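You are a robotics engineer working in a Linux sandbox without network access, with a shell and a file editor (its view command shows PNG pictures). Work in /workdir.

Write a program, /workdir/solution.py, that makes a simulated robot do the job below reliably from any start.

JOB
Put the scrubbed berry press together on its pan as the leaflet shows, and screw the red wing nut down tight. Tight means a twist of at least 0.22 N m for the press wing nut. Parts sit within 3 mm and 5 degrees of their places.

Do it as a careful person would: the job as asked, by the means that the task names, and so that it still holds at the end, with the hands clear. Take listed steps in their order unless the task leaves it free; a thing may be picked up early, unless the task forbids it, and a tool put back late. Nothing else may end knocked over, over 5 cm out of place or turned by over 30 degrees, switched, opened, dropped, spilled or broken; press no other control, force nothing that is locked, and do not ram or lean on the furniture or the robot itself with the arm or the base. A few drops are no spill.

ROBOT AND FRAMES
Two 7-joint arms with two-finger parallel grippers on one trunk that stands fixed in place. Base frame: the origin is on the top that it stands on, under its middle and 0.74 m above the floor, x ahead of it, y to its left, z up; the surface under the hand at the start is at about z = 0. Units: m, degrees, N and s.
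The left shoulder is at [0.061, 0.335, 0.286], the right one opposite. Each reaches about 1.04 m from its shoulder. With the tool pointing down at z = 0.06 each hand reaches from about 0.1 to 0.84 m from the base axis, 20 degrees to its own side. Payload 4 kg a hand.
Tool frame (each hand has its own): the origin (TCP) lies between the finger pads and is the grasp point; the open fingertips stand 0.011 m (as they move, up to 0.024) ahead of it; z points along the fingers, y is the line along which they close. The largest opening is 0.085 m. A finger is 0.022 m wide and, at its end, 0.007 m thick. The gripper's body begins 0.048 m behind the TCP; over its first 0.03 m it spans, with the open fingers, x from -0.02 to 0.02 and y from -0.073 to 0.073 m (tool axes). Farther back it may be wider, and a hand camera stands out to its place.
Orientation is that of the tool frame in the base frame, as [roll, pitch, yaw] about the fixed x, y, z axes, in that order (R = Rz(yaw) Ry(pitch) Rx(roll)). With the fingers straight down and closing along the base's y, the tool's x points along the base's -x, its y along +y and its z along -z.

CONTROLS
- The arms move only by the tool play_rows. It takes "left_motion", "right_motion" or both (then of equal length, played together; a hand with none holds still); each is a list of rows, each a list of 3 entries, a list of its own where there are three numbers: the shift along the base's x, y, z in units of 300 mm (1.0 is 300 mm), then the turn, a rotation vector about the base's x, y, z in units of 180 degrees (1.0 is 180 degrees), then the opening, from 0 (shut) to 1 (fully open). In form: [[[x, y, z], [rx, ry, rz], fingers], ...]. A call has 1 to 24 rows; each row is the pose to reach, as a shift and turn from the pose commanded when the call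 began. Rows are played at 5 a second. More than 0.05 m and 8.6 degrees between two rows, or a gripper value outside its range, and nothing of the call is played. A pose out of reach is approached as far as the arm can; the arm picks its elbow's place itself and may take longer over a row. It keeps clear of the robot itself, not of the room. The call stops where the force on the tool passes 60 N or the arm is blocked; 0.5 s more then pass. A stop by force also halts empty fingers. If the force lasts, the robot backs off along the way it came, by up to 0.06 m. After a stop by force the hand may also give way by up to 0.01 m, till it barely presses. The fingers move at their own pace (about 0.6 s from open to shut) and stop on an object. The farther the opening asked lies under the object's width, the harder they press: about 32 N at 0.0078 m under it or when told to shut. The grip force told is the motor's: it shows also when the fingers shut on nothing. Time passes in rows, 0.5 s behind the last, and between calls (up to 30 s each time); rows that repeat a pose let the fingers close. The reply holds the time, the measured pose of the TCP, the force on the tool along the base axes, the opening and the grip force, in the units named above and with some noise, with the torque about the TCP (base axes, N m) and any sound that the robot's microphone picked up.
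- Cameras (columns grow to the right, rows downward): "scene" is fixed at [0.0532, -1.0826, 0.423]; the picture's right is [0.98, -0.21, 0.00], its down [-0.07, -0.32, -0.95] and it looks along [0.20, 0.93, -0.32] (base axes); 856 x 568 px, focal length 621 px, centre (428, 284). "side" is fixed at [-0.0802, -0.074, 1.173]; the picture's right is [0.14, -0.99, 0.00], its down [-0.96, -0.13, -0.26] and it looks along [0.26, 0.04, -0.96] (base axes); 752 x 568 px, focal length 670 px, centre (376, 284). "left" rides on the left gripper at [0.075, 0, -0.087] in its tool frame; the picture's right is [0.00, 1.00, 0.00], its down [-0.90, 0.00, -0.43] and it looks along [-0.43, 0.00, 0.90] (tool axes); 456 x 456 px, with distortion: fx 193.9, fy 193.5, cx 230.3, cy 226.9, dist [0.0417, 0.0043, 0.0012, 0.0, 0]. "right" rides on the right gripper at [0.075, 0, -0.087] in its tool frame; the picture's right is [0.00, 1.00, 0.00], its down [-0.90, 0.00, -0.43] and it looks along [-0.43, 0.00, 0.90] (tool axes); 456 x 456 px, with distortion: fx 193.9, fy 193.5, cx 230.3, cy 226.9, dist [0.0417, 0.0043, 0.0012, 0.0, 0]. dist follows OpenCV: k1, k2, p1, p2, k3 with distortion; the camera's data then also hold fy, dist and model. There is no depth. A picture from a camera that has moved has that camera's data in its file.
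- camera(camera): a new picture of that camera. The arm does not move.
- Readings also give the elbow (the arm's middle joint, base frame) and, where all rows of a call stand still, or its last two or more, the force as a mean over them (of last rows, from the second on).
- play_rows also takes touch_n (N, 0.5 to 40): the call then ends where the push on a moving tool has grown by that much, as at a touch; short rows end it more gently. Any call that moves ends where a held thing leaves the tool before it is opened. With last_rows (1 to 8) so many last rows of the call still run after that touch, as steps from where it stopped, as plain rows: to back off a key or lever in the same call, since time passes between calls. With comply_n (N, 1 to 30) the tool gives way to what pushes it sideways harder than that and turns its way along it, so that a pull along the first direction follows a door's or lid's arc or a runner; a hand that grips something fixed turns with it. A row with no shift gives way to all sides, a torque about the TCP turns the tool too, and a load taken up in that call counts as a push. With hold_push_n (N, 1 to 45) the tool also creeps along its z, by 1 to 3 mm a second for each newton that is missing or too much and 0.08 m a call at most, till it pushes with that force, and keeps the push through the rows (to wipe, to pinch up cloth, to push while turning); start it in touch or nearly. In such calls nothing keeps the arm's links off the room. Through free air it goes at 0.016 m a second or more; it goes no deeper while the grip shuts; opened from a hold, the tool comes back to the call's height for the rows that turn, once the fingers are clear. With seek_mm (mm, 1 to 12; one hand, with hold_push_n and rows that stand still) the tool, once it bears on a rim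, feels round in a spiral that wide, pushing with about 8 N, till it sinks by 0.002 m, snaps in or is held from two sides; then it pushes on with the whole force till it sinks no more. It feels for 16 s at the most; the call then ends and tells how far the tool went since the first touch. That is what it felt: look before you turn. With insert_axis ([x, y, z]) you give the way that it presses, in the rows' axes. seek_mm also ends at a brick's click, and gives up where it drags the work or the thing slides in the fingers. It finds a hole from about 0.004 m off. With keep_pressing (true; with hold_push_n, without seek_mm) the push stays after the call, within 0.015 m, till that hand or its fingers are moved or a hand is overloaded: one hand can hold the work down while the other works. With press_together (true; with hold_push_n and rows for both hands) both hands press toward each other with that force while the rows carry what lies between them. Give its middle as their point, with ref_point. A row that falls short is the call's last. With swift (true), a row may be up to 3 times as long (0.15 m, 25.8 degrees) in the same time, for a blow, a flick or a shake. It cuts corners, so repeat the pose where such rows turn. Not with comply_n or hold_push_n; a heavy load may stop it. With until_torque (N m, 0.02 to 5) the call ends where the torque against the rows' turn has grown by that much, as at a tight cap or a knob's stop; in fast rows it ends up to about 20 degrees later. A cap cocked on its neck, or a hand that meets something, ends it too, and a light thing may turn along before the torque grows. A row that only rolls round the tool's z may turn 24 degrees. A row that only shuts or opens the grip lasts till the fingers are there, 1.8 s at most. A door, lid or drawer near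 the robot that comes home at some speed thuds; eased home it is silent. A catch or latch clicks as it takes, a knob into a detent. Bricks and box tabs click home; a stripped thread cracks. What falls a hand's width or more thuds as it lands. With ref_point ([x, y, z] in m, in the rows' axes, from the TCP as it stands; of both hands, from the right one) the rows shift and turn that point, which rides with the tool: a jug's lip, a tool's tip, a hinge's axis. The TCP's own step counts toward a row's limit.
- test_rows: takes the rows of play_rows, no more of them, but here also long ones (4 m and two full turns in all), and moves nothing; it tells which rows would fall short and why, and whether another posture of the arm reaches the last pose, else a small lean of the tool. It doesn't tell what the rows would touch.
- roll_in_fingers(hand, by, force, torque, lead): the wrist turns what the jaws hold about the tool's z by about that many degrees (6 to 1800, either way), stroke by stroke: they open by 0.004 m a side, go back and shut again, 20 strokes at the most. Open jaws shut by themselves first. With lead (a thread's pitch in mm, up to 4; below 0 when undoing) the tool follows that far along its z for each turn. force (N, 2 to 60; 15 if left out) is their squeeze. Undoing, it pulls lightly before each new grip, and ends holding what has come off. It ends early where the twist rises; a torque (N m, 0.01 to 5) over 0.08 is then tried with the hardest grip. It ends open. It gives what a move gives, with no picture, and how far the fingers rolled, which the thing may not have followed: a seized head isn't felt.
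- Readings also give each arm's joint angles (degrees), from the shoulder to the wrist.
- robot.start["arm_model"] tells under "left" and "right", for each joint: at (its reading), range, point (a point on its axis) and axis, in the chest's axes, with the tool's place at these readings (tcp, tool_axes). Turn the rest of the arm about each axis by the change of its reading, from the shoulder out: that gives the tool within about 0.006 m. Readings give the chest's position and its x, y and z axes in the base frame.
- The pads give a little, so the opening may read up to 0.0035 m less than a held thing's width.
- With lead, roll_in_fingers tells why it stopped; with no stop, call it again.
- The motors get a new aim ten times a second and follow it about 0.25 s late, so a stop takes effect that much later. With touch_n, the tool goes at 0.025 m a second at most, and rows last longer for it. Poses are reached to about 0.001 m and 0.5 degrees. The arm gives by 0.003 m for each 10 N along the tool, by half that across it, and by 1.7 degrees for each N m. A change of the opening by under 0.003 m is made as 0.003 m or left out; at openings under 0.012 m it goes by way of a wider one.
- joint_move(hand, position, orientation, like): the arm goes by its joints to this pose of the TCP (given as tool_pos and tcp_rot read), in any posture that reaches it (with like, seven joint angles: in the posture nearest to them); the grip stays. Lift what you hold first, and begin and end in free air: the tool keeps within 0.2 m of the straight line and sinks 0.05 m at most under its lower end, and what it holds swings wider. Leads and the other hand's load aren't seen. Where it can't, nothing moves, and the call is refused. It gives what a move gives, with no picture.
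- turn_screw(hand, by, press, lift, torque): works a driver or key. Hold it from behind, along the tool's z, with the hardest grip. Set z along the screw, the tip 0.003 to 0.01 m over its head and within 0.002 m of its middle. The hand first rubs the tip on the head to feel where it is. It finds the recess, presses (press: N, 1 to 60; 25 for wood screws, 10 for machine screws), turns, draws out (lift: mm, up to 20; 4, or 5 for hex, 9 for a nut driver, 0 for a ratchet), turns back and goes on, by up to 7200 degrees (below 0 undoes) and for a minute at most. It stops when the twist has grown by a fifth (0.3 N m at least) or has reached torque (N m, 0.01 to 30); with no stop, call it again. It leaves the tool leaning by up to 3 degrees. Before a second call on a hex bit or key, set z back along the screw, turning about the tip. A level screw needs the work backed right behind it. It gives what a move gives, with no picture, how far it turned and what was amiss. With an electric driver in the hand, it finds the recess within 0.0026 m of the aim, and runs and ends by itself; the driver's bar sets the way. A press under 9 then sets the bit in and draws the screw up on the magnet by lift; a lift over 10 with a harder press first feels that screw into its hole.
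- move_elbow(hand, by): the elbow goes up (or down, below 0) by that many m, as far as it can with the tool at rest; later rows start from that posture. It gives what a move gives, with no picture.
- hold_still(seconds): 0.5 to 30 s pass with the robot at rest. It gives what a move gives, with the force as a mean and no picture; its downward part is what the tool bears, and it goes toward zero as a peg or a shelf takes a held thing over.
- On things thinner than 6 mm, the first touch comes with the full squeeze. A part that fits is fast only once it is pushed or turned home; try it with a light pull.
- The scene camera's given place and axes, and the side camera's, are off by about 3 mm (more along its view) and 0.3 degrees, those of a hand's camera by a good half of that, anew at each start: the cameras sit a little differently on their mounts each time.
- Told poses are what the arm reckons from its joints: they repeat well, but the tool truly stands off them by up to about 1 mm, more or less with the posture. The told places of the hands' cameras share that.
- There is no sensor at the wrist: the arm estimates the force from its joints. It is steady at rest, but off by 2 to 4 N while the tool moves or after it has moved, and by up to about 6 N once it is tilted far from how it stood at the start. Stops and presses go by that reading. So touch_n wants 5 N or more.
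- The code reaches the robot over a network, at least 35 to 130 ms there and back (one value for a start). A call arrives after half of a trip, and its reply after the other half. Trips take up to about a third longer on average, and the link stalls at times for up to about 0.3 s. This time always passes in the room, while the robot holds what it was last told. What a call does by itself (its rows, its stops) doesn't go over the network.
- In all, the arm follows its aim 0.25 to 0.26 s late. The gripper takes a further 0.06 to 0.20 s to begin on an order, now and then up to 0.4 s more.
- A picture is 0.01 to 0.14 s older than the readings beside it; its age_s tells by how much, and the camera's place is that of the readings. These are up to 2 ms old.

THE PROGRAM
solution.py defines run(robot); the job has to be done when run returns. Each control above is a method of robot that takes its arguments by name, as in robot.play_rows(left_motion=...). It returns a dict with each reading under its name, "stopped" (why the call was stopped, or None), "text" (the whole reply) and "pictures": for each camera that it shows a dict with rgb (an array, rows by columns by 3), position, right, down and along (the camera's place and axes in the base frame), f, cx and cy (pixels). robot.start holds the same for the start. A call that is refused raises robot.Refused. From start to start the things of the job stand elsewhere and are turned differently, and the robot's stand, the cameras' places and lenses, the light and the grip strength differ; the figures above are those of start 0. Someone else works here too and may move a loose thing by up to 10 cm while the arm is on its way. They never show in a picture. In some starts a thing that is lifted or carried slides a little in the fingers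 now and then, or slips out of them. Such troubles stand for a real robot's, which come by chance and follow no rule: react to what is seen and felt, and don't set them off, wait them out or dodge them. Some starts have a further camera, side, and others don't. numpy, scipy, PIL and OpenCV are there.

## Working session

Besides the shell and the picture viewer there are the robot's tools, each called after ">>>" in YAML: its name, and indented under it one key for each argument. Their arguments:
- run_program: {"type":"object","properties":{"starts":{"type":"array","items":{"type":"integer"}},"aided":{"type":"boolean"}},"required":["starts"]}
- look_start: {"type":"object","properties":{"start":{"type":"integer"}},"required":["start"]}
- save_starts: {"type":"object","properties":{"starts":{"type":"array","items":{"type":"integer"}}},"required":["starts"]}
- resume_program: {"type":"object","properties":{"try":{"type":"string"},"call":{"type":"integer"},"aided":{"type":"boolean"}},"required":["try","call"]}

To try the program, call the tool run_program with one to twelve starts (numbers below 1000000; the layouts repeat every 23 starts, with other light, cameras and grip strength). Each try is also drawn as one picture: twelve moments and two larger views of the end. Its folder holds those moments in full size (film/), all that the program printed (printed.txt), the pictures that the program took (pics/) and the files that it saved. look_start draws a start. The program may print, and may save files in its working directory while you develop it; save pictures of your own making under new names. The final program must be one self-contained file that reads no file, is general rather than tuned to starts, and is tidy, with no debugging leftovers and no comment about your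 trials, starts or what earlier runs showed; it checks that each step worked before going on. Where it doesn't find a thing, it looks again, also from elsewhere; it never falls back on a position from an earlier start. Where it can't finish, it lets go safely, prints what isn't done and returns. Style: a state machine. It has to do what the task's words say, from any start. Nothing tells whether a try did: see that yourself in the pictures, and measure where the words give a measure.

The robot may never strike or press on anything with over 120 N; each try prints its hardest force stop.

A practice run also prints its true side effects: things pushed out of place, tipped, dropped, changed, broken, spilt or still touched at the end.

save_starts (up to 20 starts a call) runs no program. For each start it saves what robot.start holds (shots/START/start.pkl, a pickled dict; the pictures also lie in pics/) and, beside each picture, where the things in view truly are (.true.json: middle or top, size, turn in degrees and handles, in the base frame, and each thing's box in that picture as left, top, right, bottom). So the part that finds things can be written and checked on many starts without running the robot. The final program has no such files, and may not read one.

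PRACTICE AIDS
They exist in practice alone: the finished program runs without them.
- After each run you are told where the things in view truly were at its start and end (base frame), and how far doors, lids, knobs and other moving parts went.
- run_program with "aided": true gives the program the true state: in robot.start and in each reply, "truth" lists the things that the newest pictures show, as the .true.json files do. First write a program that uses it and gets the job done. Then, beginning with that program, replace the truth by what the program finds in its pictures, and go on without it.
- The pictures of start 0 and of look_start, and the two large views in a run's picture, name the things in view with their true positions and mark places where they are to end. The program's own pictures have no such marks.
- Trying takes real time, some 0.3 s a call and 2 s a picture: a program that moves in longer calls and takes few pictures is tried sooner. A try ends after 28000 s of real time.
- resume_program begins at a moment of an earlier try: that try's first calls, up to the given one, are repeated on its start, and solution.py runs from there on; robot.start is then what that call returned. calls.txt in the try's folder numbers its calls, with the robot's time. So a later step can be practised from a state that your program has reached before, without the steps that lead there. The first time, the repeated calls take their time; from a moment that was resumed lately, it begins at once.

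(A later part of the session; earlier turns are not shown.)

```bash
cd /workdir && cat src/a_head.py src/b_kin.py src/c_shapes.py
```

```text
"""Assembles the berry press on its pan and screws the wing nut down.

The parts are found with the hand cameras by fitting their known shapes to the
edges in the pictures. Each grasp is planned on a model of the arms and of what
stands on the table. A state machine (class Job) takes the parts in the
leaflet's order and checks each one before it goes on.

Lengths are in metres and angles in degrees, joint angles in radians.
"""
import itertools
from collections import Counter
from contextlib import suppress
from dataclasses import dataclass, field, replace
from functools import cache, cached_property

import cv2
import numpy as np
from scipy.spatial import cKDTree
from scipy.spatial.transform import Rotation

UP = np.array([0.0, 0.0, 1.0])


# ---------------------------------------------------------------- poses

def shift(x=0.0, y=0.0, z=0.0):
    pose = np.eye(4)
    pose[:3, 3] = x, y, z
    return pose


def turn(axis, degrees):
    i, j = {"x": (1, 2), "y": (2, 0), "z": (0, 1)}[axis]
    cos, sin = np.cos(np.radians(degrees)), np.sin(np.radians(degrees))
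    pose = np.eye(4)
    pose[[i, i, j, j], [i, j, i, j]] = cos, -sin, sin, cos
    return pose


def inverse(pose):
    return np.linalg.inv(pose)


def apply(pose, points):
    return np.asarray(points) @ pose[:3, :3].T + pose[:3, 3]


def nudged(pose, change):
    """The pose shifted and turned about its own origin, in the outer frame's axes."""
    new = pose.copy()
    new[:3, :3] = Rotation.from_rotvec(change[3:], degrees=True).as_matrix() @ pose[:3, :3]
    new[:3, 3] += change[:3]
    return new


def difference(goal, start):
    """The change that nudges start onto goal."""
    twist = Rotation.from_matrix(goal[..., :3, :3] @ np.swapaxes(start[..., :3, :3], -1, -2))
    return np.concatenate([goal[..., :3, 3] - start[..., :3, 3], twist.as_rotvec(degrees=True)], axis=-1)


def length(vectors):
    return np.sqrt(np.einsum("...i,...i", vectors, vectors))


def unit(vectors):
    return vectors / np.maximum(length(vectors), 1e-12)[..., None]


def wrapped(degrees, period=360.0):
    return (degrees + period / 2) % period - period / 2


def heading(vector):
    return np.degrees(np.arctan2(vector[1], vector[0]))


def angle_between(a, b):
    return np.degrees(np.arccos(np.clip(unit(a) @ unit(b), -1, 1)))


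def first(items):
    return items[0]


def aimed(azimuth, tilt=0.0):
    """A tool that points down, then swung by tilt toward azimuth, its camera on that side."""
    return turn("z", azimuth) @ turn("y", -tilt) @ turn("x", 180)


# ---------------------------------------------------------------- the robot's body

FULL_OPENING = 0.085


def fingertip(opening):
    """How far the fingertips stand ahead of the TCP."""
    return np.sqrt(0.0572 ** 2 - (opening / 2 - 0.0052) ** 2) - 0.0325


def hand_spheres(opening):
    """The gripper, its camera and the wrist as spheres (x, y, z, radius) in the tool frame."""
    y, tip, share = opening / 2, fingertip(opening), opening / FULL_OPENING
    knee = (0.007, y + 0.025, tip - 0.047, 0.008)
    quarter = [(0.007, y + 0.0035, tip - 0.004, 0.004), (0.0, y + 0.0035, tip - 0.004, 0.004),
               *np.linspace((0.004, y + 0.007, tip - 0.013, 0.007), (0.004, y + 0.007, tip - 0.033, 0.007), 3),
               *np.linspace(knee, (0.007, 0.058 + 0.006 * share, -0.062 - 0.026 * share, 0.008), 5),
               *np.linspace((0.012, y + 0.008, tip - 0.046, 0.008), (0.012, 0.013, -0.079, 0.008), 5)]
    half = [(0, 0.012, -0.068, 0.02), (0, 0.024, -0.088, 0.02), (0.024, 0.012, -0.112, 0.015),
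            (-0.044, 0.011, -0.093, 0.015), (-0.044, 0.011, -0.11, 0.015), (0.062, 0.028, -0.155, 0.022)]
    middle = [(0.084, 0, -0.099, 0.019), (0.055, 0, -0.113, 0.01), (0.062, 0, -0.155, 0.022),
              (0, 0, -0.125, 0.04), (0, 0, -0.16, 0.042), (0, 0, -0.2, 0.045), (0, 0, -0.25, 0.055)]
    half += [(side * x, y, z, radius) for x, y, z, radius in quarter for side in (-1, 1)]
    return np.array(middle + [(x, side * y, z, radius) for x, y, z, radius in half for side in (-1, 1)])


class Kinematics:
    """One arm's joints. The methods work on many postures (rows of joint angles) at once."""

    LINK_RADIUS = 0.065

    def __init__(self, start, hand):
        model = start["arm_model"][hand]
        chest = np.eye(4)
        chest[:3, :3], chest[:3, 3] = np.transpose(start["chest axes"]), start["chest position"]
        tool = np.eye(4)
        tool[:3, :3] = Rotation.from_matrix(np.transpose(model["tool_axes"])).as_matrix()
        tool[:3, 3] = model["tcp"]
        self.tool = chest @ tool
        self.zero = np.radians(model["at"])
        self.low, self.high = np.radians(model["range"]).T
        self.points = apply(chest, model["point"])
        self.axes = unit(np.array(model["axis"]) @ chest[:3, :3].T)
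        self.skews = np.array([np.cross(np.eye(3), axis) for axis in self.axes])
        self.shoulder = self.points[1]

    def chain(self, postures):
        """The tool's pose, and a point and the axis of each joint."""
        count = len(postures)
        angles = (postures - self.zero)[:, :, None, None]
        turns = np.eye(3) + np.sin(angles) * self.skews + (1 - np.cos(angles)) * (self.skews @ self.skews)
        frames = np.tile(np.eye(4), (count, 7, 1, 1))
        frames[..., :3, :3] = turns
        frames[..., :3, 3] = self.points - np.einsum("njab,jb->nja", turns, self.points)
        for joint in range(1, 7):
            frames[:, joint] = frames[:, joint - 1] @ frames[:, joint]
        points = np.einsum("njab,jb->nja", frames[..., :3, :3], self.points) + frames[..., :3, 3]
        return frames[:, 6] @ self.tool, points, np.einsum("njab,jb->nja", frames[..., :3, :3], self.axes)

    def pose(self, posture):
        return self.chain(posture[None])[0][0]

    def follow(self, postures, goals, steps):
        """Postures that reach the goals with the least joint motion, as the arm does in rows."""
        for _ in range(steps):
            tools, points, axes = self.chain(postures)
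            error = difference(goals, tools)
            error[:, 3:] = np.radians(error[:, 3:])
            columns = np.concatenate([np.cross(axes, tools[:, None, :3, 3] - points), axes], axis=2)
            damped = columns.transpose(0, 2, 1) @ columns + 1e-4 * np.eye(6)
            step = (columns @ np.linalg.solve(damped, error[..., None]))[..., 0]
            postures = postures + step / np.maximum(1, np.abs(step).max(axis=1) / 0.5)[:, None]
        return postures

    def reaches(self, postures, goals):
        error = difference(goals, self.chain(postures)[0])
        return (length(error[:, :3]) < 0.002) & (length(error[:, 3:]) < 1.0)

    def leeway(self, postures):
        """Degrees to the nearest joint limit."""
        return np.degrees(np.minimum(postures - self.low, self.high - postures).min(axis=1))

    def solutions(self, goals, swivels=(-50, 0, 50)):
        """Elbow-up postures for the goals, and which goal each one reaches."""
        which, swivel = np.array(list(itertools.product(range(len(goals)), swivels))).T
        goals = goals[which]
        reach = length(self.tool[:3, 3] - self.points[5])
        wrists = goals[:, :3, 3] - reach * goals[:, :3, 2]
        postures = np.tile(np.radians([0.0, 25, 0, 100, 0, 55, 0]), (len(goals), 1))
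        postures[:, 0] = np.radians(self.axes[0, 2] * heading((wrists - self.shoulder).T) + swivel)
        postures[:, 2] = np.radians(swivel)
        for _ in range(12):
            _, points, axes = self.chain(postures)
            columns = np.cross(axes, points[:, 5:6] - points)[:, [0, 1, 3]]
            damped = columns @ columns.transpose(0, 2, 1) + 1e-3 * np.eye(3)
            step = np.linalg.solve(damped, columns @ (wrists - points[:, 5])[..., None])[..., 0]
            postures[:, [0, 1, 3]] += np.clip(step, -0.4, 0.4)
        for joint in (4, 5, 6):
            tools, _, axes = self.chain(postures)
            axis, column = axes[:, joint], 0 if joint == 6 else 2
            now, wanted = np.cross(axis, tools[:, :3, column]), np.cross(axis, goals[:, :3, column])
            postures[:, joint] += np.arctan2((np.cross(now, wanted) * axis).sum(1), (now * wanted).sum(1))
        flipped = postures * [1, 1, 1, 1, 1, -1, 1] + [0, 0, 0, 0, np.pi, 0, np.pi]
        goals, which = np.concatenate([goals, goals]), np.concatenate([which, which])
        postures = wrapped(self.follow(np.concatenate([postures, flipped]), goals, 3), 2 * np.pi)
        good = self.reaches(postures, goals) & (self.leeway(postures) > 3)
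        return postures[good], which[good]

    def spheres(self, postures, carried):
        """The hand's and the links' spheres; carried holds those that ride with the tool."""
        tools, points, _ = self.chain(postures)
        carried = np.broadcast_to(carried, (len(postures),) + carried.shape[-2:])
        hand = carried.copy()
        hand[..., :3] = carried[..., :3] @ tools[:, :3, :3].transpose(0, 2, 1) + tools[:, None, :3, 3]
        shoulder, elbow, wrist = points[:, 1:2], points[:, 3:4], points[:, 5:6]
        centres = np.concatenate([shoulder + np.linspace(0, 1, 7)[:, None] * (elbow - shoulder),
                                  elbow + np.linspace(0.2, 1, 5)[:, None] * (wrist - elbow)], axis=1)
        return hand, np.pad(centres, ((0, 0), (0, 0), (0, 1)), constant_values=self.LINK_RADIUS)


# ---------------------------------------------------------------- shapes

EDGE_SPACING = 0.0025


def segment(a, b):
    """Points along an edge, each followed by the edge's direction."""
    a, b = np.asarray(a, float), np.asarray(b, float)
    count = int(np.clip(length(b - a) / EDGE_SPACING, 2, 40))
    shares = np.arange(1, count)[:, None] / count
    return np.hstack([a + shares * (b - a), np.tile(unit(b - a), (count - 1, 1))])


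def circle(centre, radius, u=(1, 0, 0), v=(0, 1, 0)):
    angles = np.linspace(0, 2 * np.pi, int(np.clip(2 * np.pi * radius / EDGE_SPACING, 28, 96)), endpoint=False)
    cos, sin = np.cos(angles)[:, None], np.sin(angles)[:, None]
    return np.hstack([centre + radius * (cos * u + sin * v), cos * v - sin * u])


def outside(*gaps):
    """The signed distance to a solid, from the signed distances to its slabs."""
    return np.sqrt(sum(np.maximum(gap, 0) ** 2 for gap in gaps)) + np.minimum(np.maximum.reduce(gaps), 0)


class Tube:
    """A round tube or disc about the z axis."""

    def __init__(self, inner, outer, bottom, top, at=(0.0, 0.0)):
        self.inner, self.outer, self.bottom, self.top, self.at = inner, outer, bottom, top, at
        self.rims = [circle(np.array([*at, z]), radius) for radius in (inner, outer) if radius for z in (bottom, top)]

    def distance(self, points):
        radius, z = np.hypot(points[..., 0] - self.at[0], points[..., 1] - self.at[1]), points[..., 2]
        across = np.maximum(radius - self.outer, self.inner - radius) if self.inner else radius - self.outer
        return outside(across, np.maximum(z - self.top, self.bottom - z))

    def edges(self, eye):
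        to_eye = eye[:2] - self.at
        if length(to_eye) <= self.outer:
            return self.rims
        sides = np.arctan2(to_eye[1], to_eye[0]) + np.array([-1, 1]) * np.arccos(self.outer / length(to_eye))
        feet = self.at + self.outer * np.column_stack([np.cos(sides), np.sin(sides)])
        return self.rims + [segment([*foot, self.bottom], [*foot, self.top]) for foot in feet]


class Octagon:
    """An eight-sided tube about the z axis, measured to its flats; one flat faces x."""

    def __init__(self, inner, outer, bottom, top):
        self.inner, self.outer, self.bottom, self.top = inner, outer, bottom, top
        half = np.tan(np.pi / 8)
        self.rims = [segment(*apply(turn("z", angle), [(flat, -half * flat, z), (flat, half * flat, z)]))
                     for flat in (inner, outer) for z in (bottom, top) for angle in range(0, 360, 45)]

    def distance(self, points):
        x, y, z = np.abs(points[..., 0]), np.abs(points[..., 1]), points[..., 2]
        flat = np.maximum(np.maximum(x, y), (x + y) / np.sqrt(2))
        return outside(np.maximum(flat - self.outer, self.inner - flat), np.maximum(z - self.top, self.bottom - z))

    def edges(self, eye):
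        return self.rims


class Block:
    def __init__(self, size, pose):
        self.half, self.to_local = np.array(size) / 2, inverse(pose)
        corners = np.array(list(itertools.product((-1, 1), repeat=3)))
        self.rims = [segment(*apply(pose, [a * self.half, b * self.half]))
                     for a, b in itertools.combinations(corners, 2) if (a != b).sum() == 1]

    def distance(self, points):
        return outside(*np.moveaxis(np.abs(apply(self.to_local, points)) - self.half, -1, 0))

    def edges(self, eye):
        return self.rims


class Rod:
    def __init__(self, a, b, radius):
        self.a, self.b, self.radius = np.array(a, float), np.array(b, float), radius

    def distance(self, points):
        span = self.b - self.a
        share = np.clip((points - self.a) @ span / (span @ span), 0, 1)
        return length(points - self.a - share[..., None] * span) - self.radius

    def edges(self, eye):
        side = self.radius * unit(np.cross(self.b - self.a, eye - self.a))
        return [segment(self.a + offset, self.b + offset) for offset in (side, -side)]


class Ball:
    def __init__(self, centre, radius):
        self.centre, self.radius = np.array(centre, float), radius

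    def distance(self, points):
        return length(points - self.centre) - self.radius

    def edges(self, eye):
        _, u, v = np.linalg.svd((eye - self.centre)[None])[2]
        return [circle(self.centre, self.radius, u, v)]


class Shape:
    """A union of solids. Its edges are theirs, unless others are given."""

    def __init__(self, *solids, edges=None):
        self.solids, self.fixed_edges = solids, edges
        self.hulls = [np.vstack([edge[:, :3] for eye in 5 * np.eye(3) + 0.1 for edge in solid.edges(eye)])
                      for solid in solids]
        self.points = np.vstack(self.hulls)
        self.middle = (self.points.min(axis=0) + self.points.max(axis=0)) / 2
        self.radius = length(self.points - self.middle).max()

    def distance(self, points):
        return np.minimum.reduce([solid.distance(points) for solid in self.solids])

    def edges(self, eye):
        return self.fixed_edges or [edge for solid in self.solids for edge in solid.edges(eye)]
```

```bash
cd /workdir && cat src/d_view.py src/e_parts.py
```

```text
# ---------------------------------------------------------------- pictures and edge fitting

RAY_STEPS = np.concatenate([np.geomspace(0.001, 0.01, 6, endpoint=False), np.arange(0.01, 0.21, 0.004)])


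def lookup(image, pixels):
    """The image's values at pixels of any array shape; zero outside."""
    flat = np.ascontiguousarray(np.clip(pixels, -9, 9000), np.float32).reshape(-1, 2)
    grid = np.pad(flat, ((0, -len(flat) % 512 or 512), (0, 0))).reshape(-1, 512, 2)
    values = cv2.remap(image, grid, None, cv2.INTER_LINEAR).reshape((-1,) + image.shape[2:])
    return values[:len(flat)].reshape(pixels.shape[:-1] + image.shape[2:])


def blurred(image, sigma):
    return cv2.GaussianBlur(image, (0, 0), sigma)


def hand_outlines(opening):
    """The corners of convex pieces that cover the gripper, in the tool frame."""
    y, tip = opening / 2, fingertip(opening)
    sections = [[(0.011, y, y + 0.008, tip), (0.011, y, y + 0.014, tip - 0.038)],
                [(0.014, y + 0.001, y + 0.016, tip - 0.036), (0.02, y + 0.001, y + 0.035, tip - 0.046)],
                [(0.02, y + 0.001, y + 0.035, tip - 0.044), (0.02, 0.006, 0.08, -0.075)],
                [(0.009, 0, 0.022, -0.048), (0.016, 0, 0.035, -0.068)]]
    return [np.array([(x, side * y, z) for half, near, far, z in piece for x in (-half, half) for y in (near, far)])
            for piece in sections for side in (-1, 1)]


def camera_pose(picture):
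    pose = np.eye(4)
    axes = np.column_stack([picture["right"], picture["down"], picture["along"]])
    pose[:3, :3], pose[:3, 3] = Rotation.from_matrix(axes).as_matrix(), picture["position"]
    return pose


@dataclass
class Lens:
    """A hand camera: its place on the tool and its colour cast."""
    mount: np.ndarray
    cast: np.ndarray = field(default_factory=lambda: np.zeros(2))


class View:
    """A picture of a hand camera."""

    def __init__(self, picture, lens, tool, opening):
        self.lens, self.tool = lens, tool
        self.focal = np.array([picture["f"], picture.get("fy", picture["f"])])
        self.centre = np.array([picture["cx"], picture["cy"]]) - 0.25
        self.distortion = np.array(picture.get("dist", np.zeros(5)), float)
        self.image = blurred(picture["rgb"].astype(np.float32), 0.6)
        self.clear = self.uncovered(apply(self.tool, corners) for corners in hand_outlines(opening))
        self.lines = self._line_directions()

    def uncovered(self, hulls):
        """1 at the pixels that none of the convex hulls covers, else 0."""
        mask = np.zeros(self.image.shape[:2], np.uint8)
        mask[3:-3, 3:-3] = 1
        for corners in hulls:
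            corners = corners[(corners - self.eye) @ self.camera[:3, 2] > 0.005]
            if len(corners):
                cv2.fillConvexPoly(mask, cv2.convexHull(self.project(corners).round().astype(np.int32)), 0)
        return cv2.erode(mask, np.ones((5, 5))).astype(np.float32)

    def free_of(self, bodies):
        """1 at the pixels that show neither the hand nor any of the bodies, else 0."""
        return self.clear * self.uncovered(apply(body.pose, hull) for body in bodies for hull in body.shape.hulls)

    def _line_directions(self):
        """For each pixel the doubled angle of its gradient, as a vector that nears length 1 on a distinct edge."""
        level = blurred(self.image.mean(axis=2), 3)[..., None] + 25
        dx, dy = (cv2.Sobel(self.image, cv2.CV_32F, *order) / (8 * level) for order in ((1, 0), (0, 1)))
        doubled = blurred(np.dstack([(dx * dx - dy * dy).mean(axis=2), (2 * dx * dy).mean(axis=2)]), 0.7)
        return doubled / (length(doubled)[..., None] + 0.02 ** 2)

    @cached_property
    def busy(self):
        """For each pixel how much edge there is about it (0 to 1)."""
        return blurred(length(self.lines), 1.5)

    @cached_property
    def glints(self):
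        """Near 1 about small bright spots, else 0."""
        grey = self.image.mean(axis=2)
        ground = cv2.morphologyEx(grey, cv2.MORPH_OPEN, cv2.getStructuringElement(cv2.MORPH_ELLIPSE, (21, 21)))
        ground = np.maximum(ground, cv2.medianBlur(grey.astype(np.uint8), 41))
        return cv2.dilate(np.clip((grey / (ground + 1) - 1.05) / 0.25, 0, 1), np.ones((7, 7)))

    @cached_property
    def holes(self):
        """Near 1 on small dark dots, else 0."""
        grey = np.log(self.image.mean(axis=2) + 8)
        xx, yy, xy = (cv2.Sobel(grey, cv2.CV_32F, *order) / 4 for order in ((2, 0), (0, 2), (1, 1)))
        least_curvature = (xx + yy) / 2 - np.hypot((xx - yy) / 2, xy)
        return np.clip((least_curvature - 0.012) / 0.02, 0, 1)

    @property
    def camera(self):
        return self.tool @ self.lens.mount

    @property
    def eye(self):
        return self.camera[:3, 3]

    def project(self, points):
        camera = self.camera
        local = (points - camera[:3, 3]) @ camera[:3, :3]
        x, y = np.moveaxis(np.clip(local[..., :2] / np.maximum(local[..., 2:], 1e-4), -4, 4), -1, 0)
        k1, k2, p1, p2, k3 = self.distortion
        r2 = x * x + y * y
        radial = 1 + r2 * (k1 + r2 * (k2 + r2 * k3))
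        bent = np.stack([x * radial + 2 * p1 * x * y + p2 * (r2 + 2 * x * x),
                         y * radial + 2 * p2 * x * y + p1 * (r2 + 2 * y * y)], axis=-1)
        return bent * self.focal + self.centre

    def hues(self, points):
        """How much redder than green and how much greener than blue the points look; the table has (0, 0)."""
        return -np.diff(np.log(lookup(self.image, self.project(points)) + 8), axis=-1) - self.lens.cast

    def sees(self, points):
        return lookup(self.clear, self.project(points)) > 0.99

    def outline(self, points, directions):
        """Where edge points fall in the picture, and the edges' normals there."""
        pixels = self.project(points)
        along = unit(self.project(points + 1e-4 * directions) - pixels)
        return pixels, along[..., ::-1] * [1, -1]

    def agreement(self, pixels, normals):
        """Near 1 where the picture has an edge with that normal, about 0 on blank or cluttered ground."""
        x, y = normals[..., 0], normals[..., 1]
        found = lookup(self.lines, pixels)
        return found[..., 0] * (x * x - y * y) + found[..., 1] * 2 * x * y

    def nearest_edges(self, pixels, normals, reach):
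        """How far along each normal the picture's edge lies, in pixels, and how distinct it is (0 to 1)."""
        offsets = np.arange(-reach - 1, reach + 1.01, 0.5)
        probes = pixels[:, None] + offsets[:, None] * normals[:, None]
        along = (normals[:, ::-1] * [1, -1])[:, None]
        profile = sum(lookup(self.image, probes + step * along) for step in (-1, 0, 1)) / 3
        slope = length(profile[:, 2:] - profile[:, :-2]) / (np.sqrt(3) * (profile.mean(axis=(1, 2))[:, None] + 25))
        before, here, after, offsets = slope[:, :-2], slope[:, 1:-1], slope[:, 2:], offsets[2:-2]
        merit = ((here >= before) & (here > after)) * here / (here + 0.06) * np.exp(-(offsets / reach) ** 2)
        best = np.arange(len(pixels)), merit.argmax(axis=1)
        before, here, after = before[best], here[best], after[best]
        fine = np.clip(0.25 * (before - after) / np.minimum(before + after - 2 * here, -1e-9), -0.25, 0.25)
        return offsets[best[1]] + fine, (merit[best] > 0) * here ** 2 / (here ** 2 + 0.025 ** 2)


@dataclass(eq=False)
class Body:
    """A shape at a pose."""
    shape: Shape
    pose: np.ndarray

    @property
    def middle(self):
        return apply(self.pose, self.shape.middle)

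    @property
    def points(self):
        return apply(self.pose, self.shape.points)

    @property
    def upright(self):
        return angle_between(self.pose[:3, 2], UP) < 4

    def distance(self, points, within=np.inf):
        """The signed distance to the body; where that is surely over within, only a lower bound."""
        distances = length(points - self.middle) - self.shape.radius
        near = distances < within
        if near.any():
            distances[near] = self.shape.distance(apply(inverse(self.pose), points[near]))
        return distances

    def visible_edges(self, view, others=(), masked=True):
        """The edge points that the view can tell apart, with their directions, in the body's own frame."""
        eye = view.eye
        curves = self.shape.edges(apply(inverse(self.pose), eye))
        edges, owner = np.vstack(curves), np.repeat(np.arange(len(curves)), [len(curve) for curve in curves])
        points = apply(self.pose, edges[:, :3])
        keep = np.flatnonzero(view.sees(points) | (not masked))
        for body in (self, *others):
            to_eye = eye - points[keep]
            rays = points[keep, None] + RAY_STEPS[:, None] * unit(to_eye)[:, None]
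            depth = -0.0002 if body is self else np.minimum(RAY_STEPS / 4 - 0.001, 0.0015)
            blocked = (body.distance(rays, 0.002) < depth) & (RAY_STEPS < length(to_eye)[:, None])
            keep = keep[~blocked.any(axis=1)]
        edges, owner, points = edges[keep], owner[keep], points[keep]
        pixels, normals = view.outline(points, edges[:, 3:] @ self.pose[:3, :3].T)
        a, b = cKDTree(pixels).query_pairs(4.0, output_type="ndarray").T
        merging = ((owner[a] != owner[b]) & (np.abs((normals[a] * normals[b]).sum(1)) > 0.9)
                   & (np.abs(((pixels[a] - pixels[b]) * normals[a]).sum(1)) < 2.0))
        ranges = length(points - eye)
        return np.delete(edges, np.where(ranges[a] > ranges[b], a, b)[merging], axis=0)


def fit_edges(sightings, place, spread, reaches):
    """The parameters, near zero by about their spread, that lay a body's edges onto the pictures' edges.

    sightings holds pairs of a view and the edges to be found in it. place(parameters, view) gives the body's
    pose for that view, and reaches tells for each round how many pixels away an edge is looked for.
    """
    spread = np.array(spread, float)
    sightings = [(view, edges) for view, edges in sightings if len(edges)]
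    values = np.zeros(len(spread))
    for reach in reaches if sightings else ():
        slopes, offsets, weights = [], [], []
        for view, edges in sightings:
            pose = place(values * spread, view)
            pixels, normals = view.outline(apply(pose, edges[:, :3]), edges[:, 3:] @ pose[:3, :3].T)
            offset, weight = view.nearest_edges(pixels, normals, reach)
            moved = [view.project(apply(place((values + step) * spread, view), edges[:, :3]))
                     for step in 0.01 * np.eye(len(spread))]
            slopes.append(((np.array(moved) - pixels) * normals).sum(axis=2).T / 0.01)
            offsets.append(offset)
            weights.append(weight * (lookup(view.clear, pixels) > 0.99))
        slopes, offsets, weights = np.vstack(slopes), np.concatenate(offsets), np.concatenate(weights)
        step = np.zeros(len(spread))
        for scale in (reach, reach / 2, reach / 3, reach / 3):
            weighted = slopes.T * (weights / (1 + ((offsets - slopes @ step) / scale) ** 2) ** 2)
            step = np.linalg.solve(weighted @ slopes + np.eye(len(spread)), weighted @ offsets - values)
        values += step
    return values * spread


def support(body, views, others=()):
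    """How well the pictures bear the body out (1 at best), and on how many edge points that rests."""
    scores = [np.zeros(0)]
    for view in views:
        edges = body.visible_edges(view, others)
        scores.append(view.agreement(*view.outline(apply(body.pose, edges[:, :3]), edges[:, 3:] @ body.pose[:3, :3].T)))
    scores = np.concatenate(scores)
    return scores.sum() / (len(scores) + 5), len(scores)


def refined(body, views, spread, others=(), reaches=(4, 3, 2), axes=np.eye(3)):
    """The body moved onto its edges in the pictures; spread says how far it may shift and turn on each of the axes."""
    spread = np.array(spread, float)
    free = np.flatnonzero(spread)
    for rounds in (reaches, (2, 1.5, 1.5)):
        start = body.pose @ shift(*body.shape.middle)

        def place(values, _view=None):
            change = np.zeros(6)
            change[free] = values
            return nudged(start, (change.reshape(2, 3) @ axes.T).ravel()) @ shift(*-body.shape.middle)

        sightings = [(view, body.visible_edges(view, others)) for view in views]
        body = Body(body.shape, place(fit_edges(sightings, place, spread[free], rounds)))
    return body


# ---------------------------------------------------------------- the press and its parts

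FLOOR = 0.055
RING_TOP = 0.0686
SPINDLE_TOP = 0.19
OUTLET = 0.090
POCKET = 0.056
POCKET_ANGLES = range(0, 360, 45)

# The pan's frame lies on the table under the spindle, its x axis toward the outlet.
SPINDLE = Tube(0, 0.007, FLOOR, SPINDLE_TOP)
PAN = Shape(
    Tube(0, 0.115, 0.046, FLOOR), Tube(0.108, 0.115, FLOOR, 0.0703), Octagon(0.0463, 0.0663, FLOOR, RING_TOP), SPINDLE,
    Tube(0, 0.014, 0.015, FLOOR, at=(OUTLET, 0)),
    *[Block(size, turn("z", angle) @ shift(*middle)) for angle in (60, 180, 300)
      for size, middle in (((0.05, 0.026, 0.01), (0.116, 0, 0.005)), ((0.03, 0.016, 0.044), (0.102, 0, 0.022)))],
    edges=[circle([0, 0, 0.0703], 0.1078)] + [
        segment(*apply(turn("z", angle), [(flat, -half, RING_TOP), (flat, half, RING_TOP)]))
        for flat, half in ((0.0462, 0.017), (0.0502, 0.016), (0.0615, 0.016), (0.0663, 0.025))
        for angle in POCKET_ANGLES])

# The leaflet's frame lies under the middle of its lower edge, its x axis toward the back.
SHEET = Block((0.002, 0.42, 0.297), shift(z=0.003) @ turn("y", 30) @ shift(z=0.1485))
LEAFLET = Shape(SHEET, Block((0.19, 0.42, 0.002), shift(0.1, 0, 0.001)),
                Block((0.08, 0.3, 0.15), shift(0.15, 0, 0.075)), edges=SHEET.rims)

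TRUNK = Shape(Tube(0, 0.052, 0, 0.047), Tube(0, 0.042, 0, 0.085),
              Block((0.19, 0.054, 0.024), shift(-0.016, 0.006, 0.091)),
              Rod((0, 0, 0.1), (-0.155, 0, 0.72), 0.018), Ball((-0.11, 0, 0.83), 0.15))

RACK_BLOCK = Block((0.128, 0.184, 0.022), shift(z=0.011))
SLOTS = [shift(x, y, 0.006) for x in (-0.033, 0.033) for y in (-0.069, -0.023, 0.023, 0.069)]
SLOT_DEPTH = 0.016
# A stave stands straight in its slot, or leans as far as the slot's play lets it.
LEANS = np.array([shift(z=0.008) @ turn("x", angle) @ shift(z=-0.008) for angle in (0, -7.5, 7.5)])


def stave_block(pose=np.eye(4)):
    return Block((0.036, 0.01, 0.095), pose @ shift(z=0.0475))


def rack_shape(staves):
    """The rack with its staves (for each slot a pose in the rack's frame, or None) and the empty slots' mouths."""
    mouths = [Block((0.038, 0.012, 0), slot @ shift(z=SLOT_DEPTH)) for slot in SLOTS]
    return Shape(RACK_BLOCK, *[mouth if pose is None else stave_block(pose) for mouth, pose in zip(mouths, staves)])


RACK = rack_shape([None] * len(SLOTS))
LUGS = [Block((0.004, 0.028, 0.024), shift(x, 0, 0.032)) for x in (-0.063, 0.063)]
SIEVE_MIDDLE = np.array([0, 0, 0.024])
ON_ITS_SIDE = shift(0, 0, 0.0139) @ turn("y", 96) @ shift(z=-0.0165)
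FACE_DOWN = shift(-0.0475, 0, 0.005) @ turn("y", 90) @ turn("z", 90)
ON_EDGE = shift(-0.0475, 0, 0.018) @ turn("y", 90)
ON_ITS_HUB = shift(-0.015, 0, 0.0155) @ turn("y", 90) @ turn("z", 90)
# Let go on the rim of its hub like this, the nut tips onto its foot.
ON_ITS_RIM = turn("x", 30) @ shift(y=0.0155)


@dataclass(eq=False)
class Grip:
    """The tool's pose in a part's frame, the part's width between the pads, and how much wider they are opened."""
    pose: np.ndarray
    width: float
    play: float


def grips(width, lowest, depth, tilts, at=(0.0, 0.0), azimuths=(0,), rest=np.eye(4), play=0.02):
    """Grips, tilted about the closing line, on a part that has the pose rest.

    The pads reach down to lowest, and their point depth behind the fingertips lies over the point at.
    """
    heights = lowest + depth * np.cos(np.radians(tilts)) + 0.011 * np.abs(np.sin(np.radians(tilts)))
    back = shift(z=depth - fingertip(width))
    return [Grip(inverse(rest) @ shift(*at, height) @ aimed(azimuth, tilt) @ back, width, play)
            for tilt, height in zip(tilts, heights) for azimuth in azimuths]


def lying_stave_grips(tilt):
    return [grip for width, lowest, rest in ((0.036, 0.0015, FACE_DOWN), (0.01, 0.015, ON_EDGE))
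            for x in (0, 0.03, -0.03) for grip in grips(width, lowest, 0.004, (tilt,), (x, 0), (0, 180), rest)]


@dataclass(eq=False)
class Kind:
    """A kind of thing.

    Its hue is as View.hues gives it. A turn by period about its z axis leaves it the same (0: any turn).
    A body of the kind counts as seen from the support sure on. Its grips are listed best first; the spare ones serve
    only to stand it where it can be gripped anew. lying holds its poses on the bench when toppled, its top toward x,
    and with the lying grips it can be laid down another way.
    """
    name: str
    shape: Shape
    hue: tuple
    period: int = 0
    sure: float = 0.5
    grips: list = field(default_factory=list)
    spare_grips: list = field(default_factory=list)
    lying: tuple = ()
    lying_grips: list = field(default_factory=list)

    @property
    def turns(self):
        return np.array([turn("z", angle) for angle in range(0, 360, self.period or 15)])


METAL = (0.0, 0.0)
STRAINER = Kind(
    "strainer", Shape(Tube(0, 0.0095, 0, 0.012), Tube(0, 0.0145, 0.012, 0.014), Tube(0, 0.0125, 0.014, 0.033)),
    METAL, 0, 0.3, grips(0.025, 0.0165, 0.01, (0, -20, 20, 40, 55, -40)), grips(0.025, 0.0165, 0.006, (65, -40, 75)),
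    (ON_ITS_SIDE,), grips(0.025, 0.003, 0.008, (0, 30), (0.008, 0), (0, 180), ON_ITS_SIDE))
DRAIN_PLATE = Kind(
    "drain plate", Shape(Tube(0.00775, 0.045, 0, 0.0035), Tube(0.00775, 0.0115, 0.0035, 0.02)),
    METAL, 0, 0.5, grips(0.023, 0.0045, 0.009, (50, 56, -42, 0, 14)), grips(0.023, 0.0045, 0.004, (64,)))
PRESS_PLATE = Kind(
    "press plate", Shape(Tube(0.0125, 0.045, 0, 0.016), Tube(0.0125, 0.025, 0.016, 0.03)),
    (0.15, 0.17), 0, 0.55, grips(0.05, 0.017, 0.01, (40, 50, -38, 0, 20)), grips(0.05, 0.017, 0.004, (60, 70)))
SPACER = Kind(
    "spacer", Shape(Tube(0.00775, 0.027, 0, 0.022)),
    (0.26, 0.21), 0, 0.55, grips(0.054, 0.002, 0.01, (40, 25, 50, 0, -35)), grips(0.054, 0.005, 0.004, (56, 64)))
STAVE = Kind(
    "stave", Shape(stave_block()),
    (0.2, 0.29), 180, 0.3, grips(0.01, 0.077, 0.009, (0,)) + grips(0.01, 0.072, 0.01, (-20, 20, -35, 35, 50)),
    grips(0.036, 0.0015, 0.002, (-40, -30), (0.03, 0), rest=FACE_DOWN)
    + grips(0.036, 0.0015, 0.002, (45, 55), (0.03, 0), (180,), FACE_DOWN) + lying_stave_grips(35),
    (FACE_DOWN, ON_EDGE), lying_stave_grips(0))
HOOP = Kind(
    "hoop", Shape(Octagon(0.054, 0.065, 0.017, 0.0205), Octagon(0.062, 0.065, 0, 0.017), *LUGS),
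    METAL, 180, 0.45, grips(0.004, 0.0235, 0.01, (0, 20, -20, 35, -35), (0.063, 0), (90, -90)),
    [grip for angle in (45, 90, 135)
     for grip in grips(0.011, 0.004, 0.01, (0,), (0.0595, 0), (90, -90), turn("z", angle))])
COLLAR = Kind(
    "collar", Shape(Tube(0.00775, 0.022, 0, 0.01)),
    (0.24, 0.9), 0, 0.5, grips(0.044, 0.001, 0.005, (0,)) + grips(0.044, 0.001, 0.012, (35, 50, -35)),
    grips(0.044, 0.001, 0.003, (54, 60)))
NUT = Kind(
    "wing nut", Shape(Tube(0.0075, 0.0155, 0, 0.03),
                      *[Rod((side * 0.016, 0, 0.022), (side * 0.04, 0, 0.022), 0.006) for side in (-1, 1)],
                      *[Ball((side * 0.0455, 0, 0.022), 0.0095) for side in (-1, 1)]),
    (0.8, 0.08), 180, 0.45, grips(0.031, 0.008, 0.01, (0,)),
    grips(0.031, 0.008, 0.01, (20, -20, 40, 55), play=0.012) + grips(0.031, 0.016, 0.006, (0,), play=0.008)
    + grips(0.012, 0.015, 0.007, (0,), (0.0265, 0), (0, 180), play=0.008)
    + grips(0.03, 0.022, 0.005, (0, 20, -20), (0, 0), (90, -90), ON_ITS_HUB),
    (ON_ITS_HUB,), grips(0.031, 0.0095, 0.006, (0, 20, 40), (-0.013, 0), (0,), ON_ITS_HUB))
FULL_RACK = Kind(
    "stave rack", Shape(RACK_BLOCK, *map(stave_block, SLOTS),
                        edges=[edge for edge in RACK_BLOCK.rims if edge[:, 2].min() > 0.02]), (0.19, 0.24), 180)


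@dataclass(eq=False)
class Seat:
    """Where a part is put, in the pan's frame, and the height at which its origin first meets its guide.

    A part that sinks the rest of the way by itself may be let go as much as short above; the nut is screwed that far.
    """
    kind: Kind
    pose: np.ndarray
    entry: float
    any_turn: bool = False
    short: float = 0.0


STAVE_TOP = FLOOR + 0.095
# In the leaflet's order.
SEATS = [Seat(STRAINER, shift(OUTLET, 0, FLOOR - 0.012), FLOOR),
         Seat(DRAIN_PLATE, shift(z=FLOOR), SPINDLE_TOP, short=0.003),
         Seat(PRESS_PLATE, shift(z=FLOOR + 0.004), SPINDLE_TOP, short=0.003),
         *[Seat(SPACER, shift(z=FLOOR + 0.034 + 0.022 * below), SPINDLE_TOP, short=0.003) for below in range(3)],
         *[Seat(STAVE, turn("z", angle) @ shift(POCKET, 0, FLOOR) @ turn("z", 90), RING_TOP)
           for angle in POCKET_ANGLES],
         Seat(HOOP, shift(z=STAVE_TOP - 0.017) @ turn("z", 90), STAVE_TOP),
         Seat(COLLAR, shift(z=FLOOR + 0.1), SPINDLE_TOP, short=0.003),
         Seat(NUT, shift(z=FLOOR + 0.11), SPINDLE_TOP, any_turn=True, short=0.011)]
```

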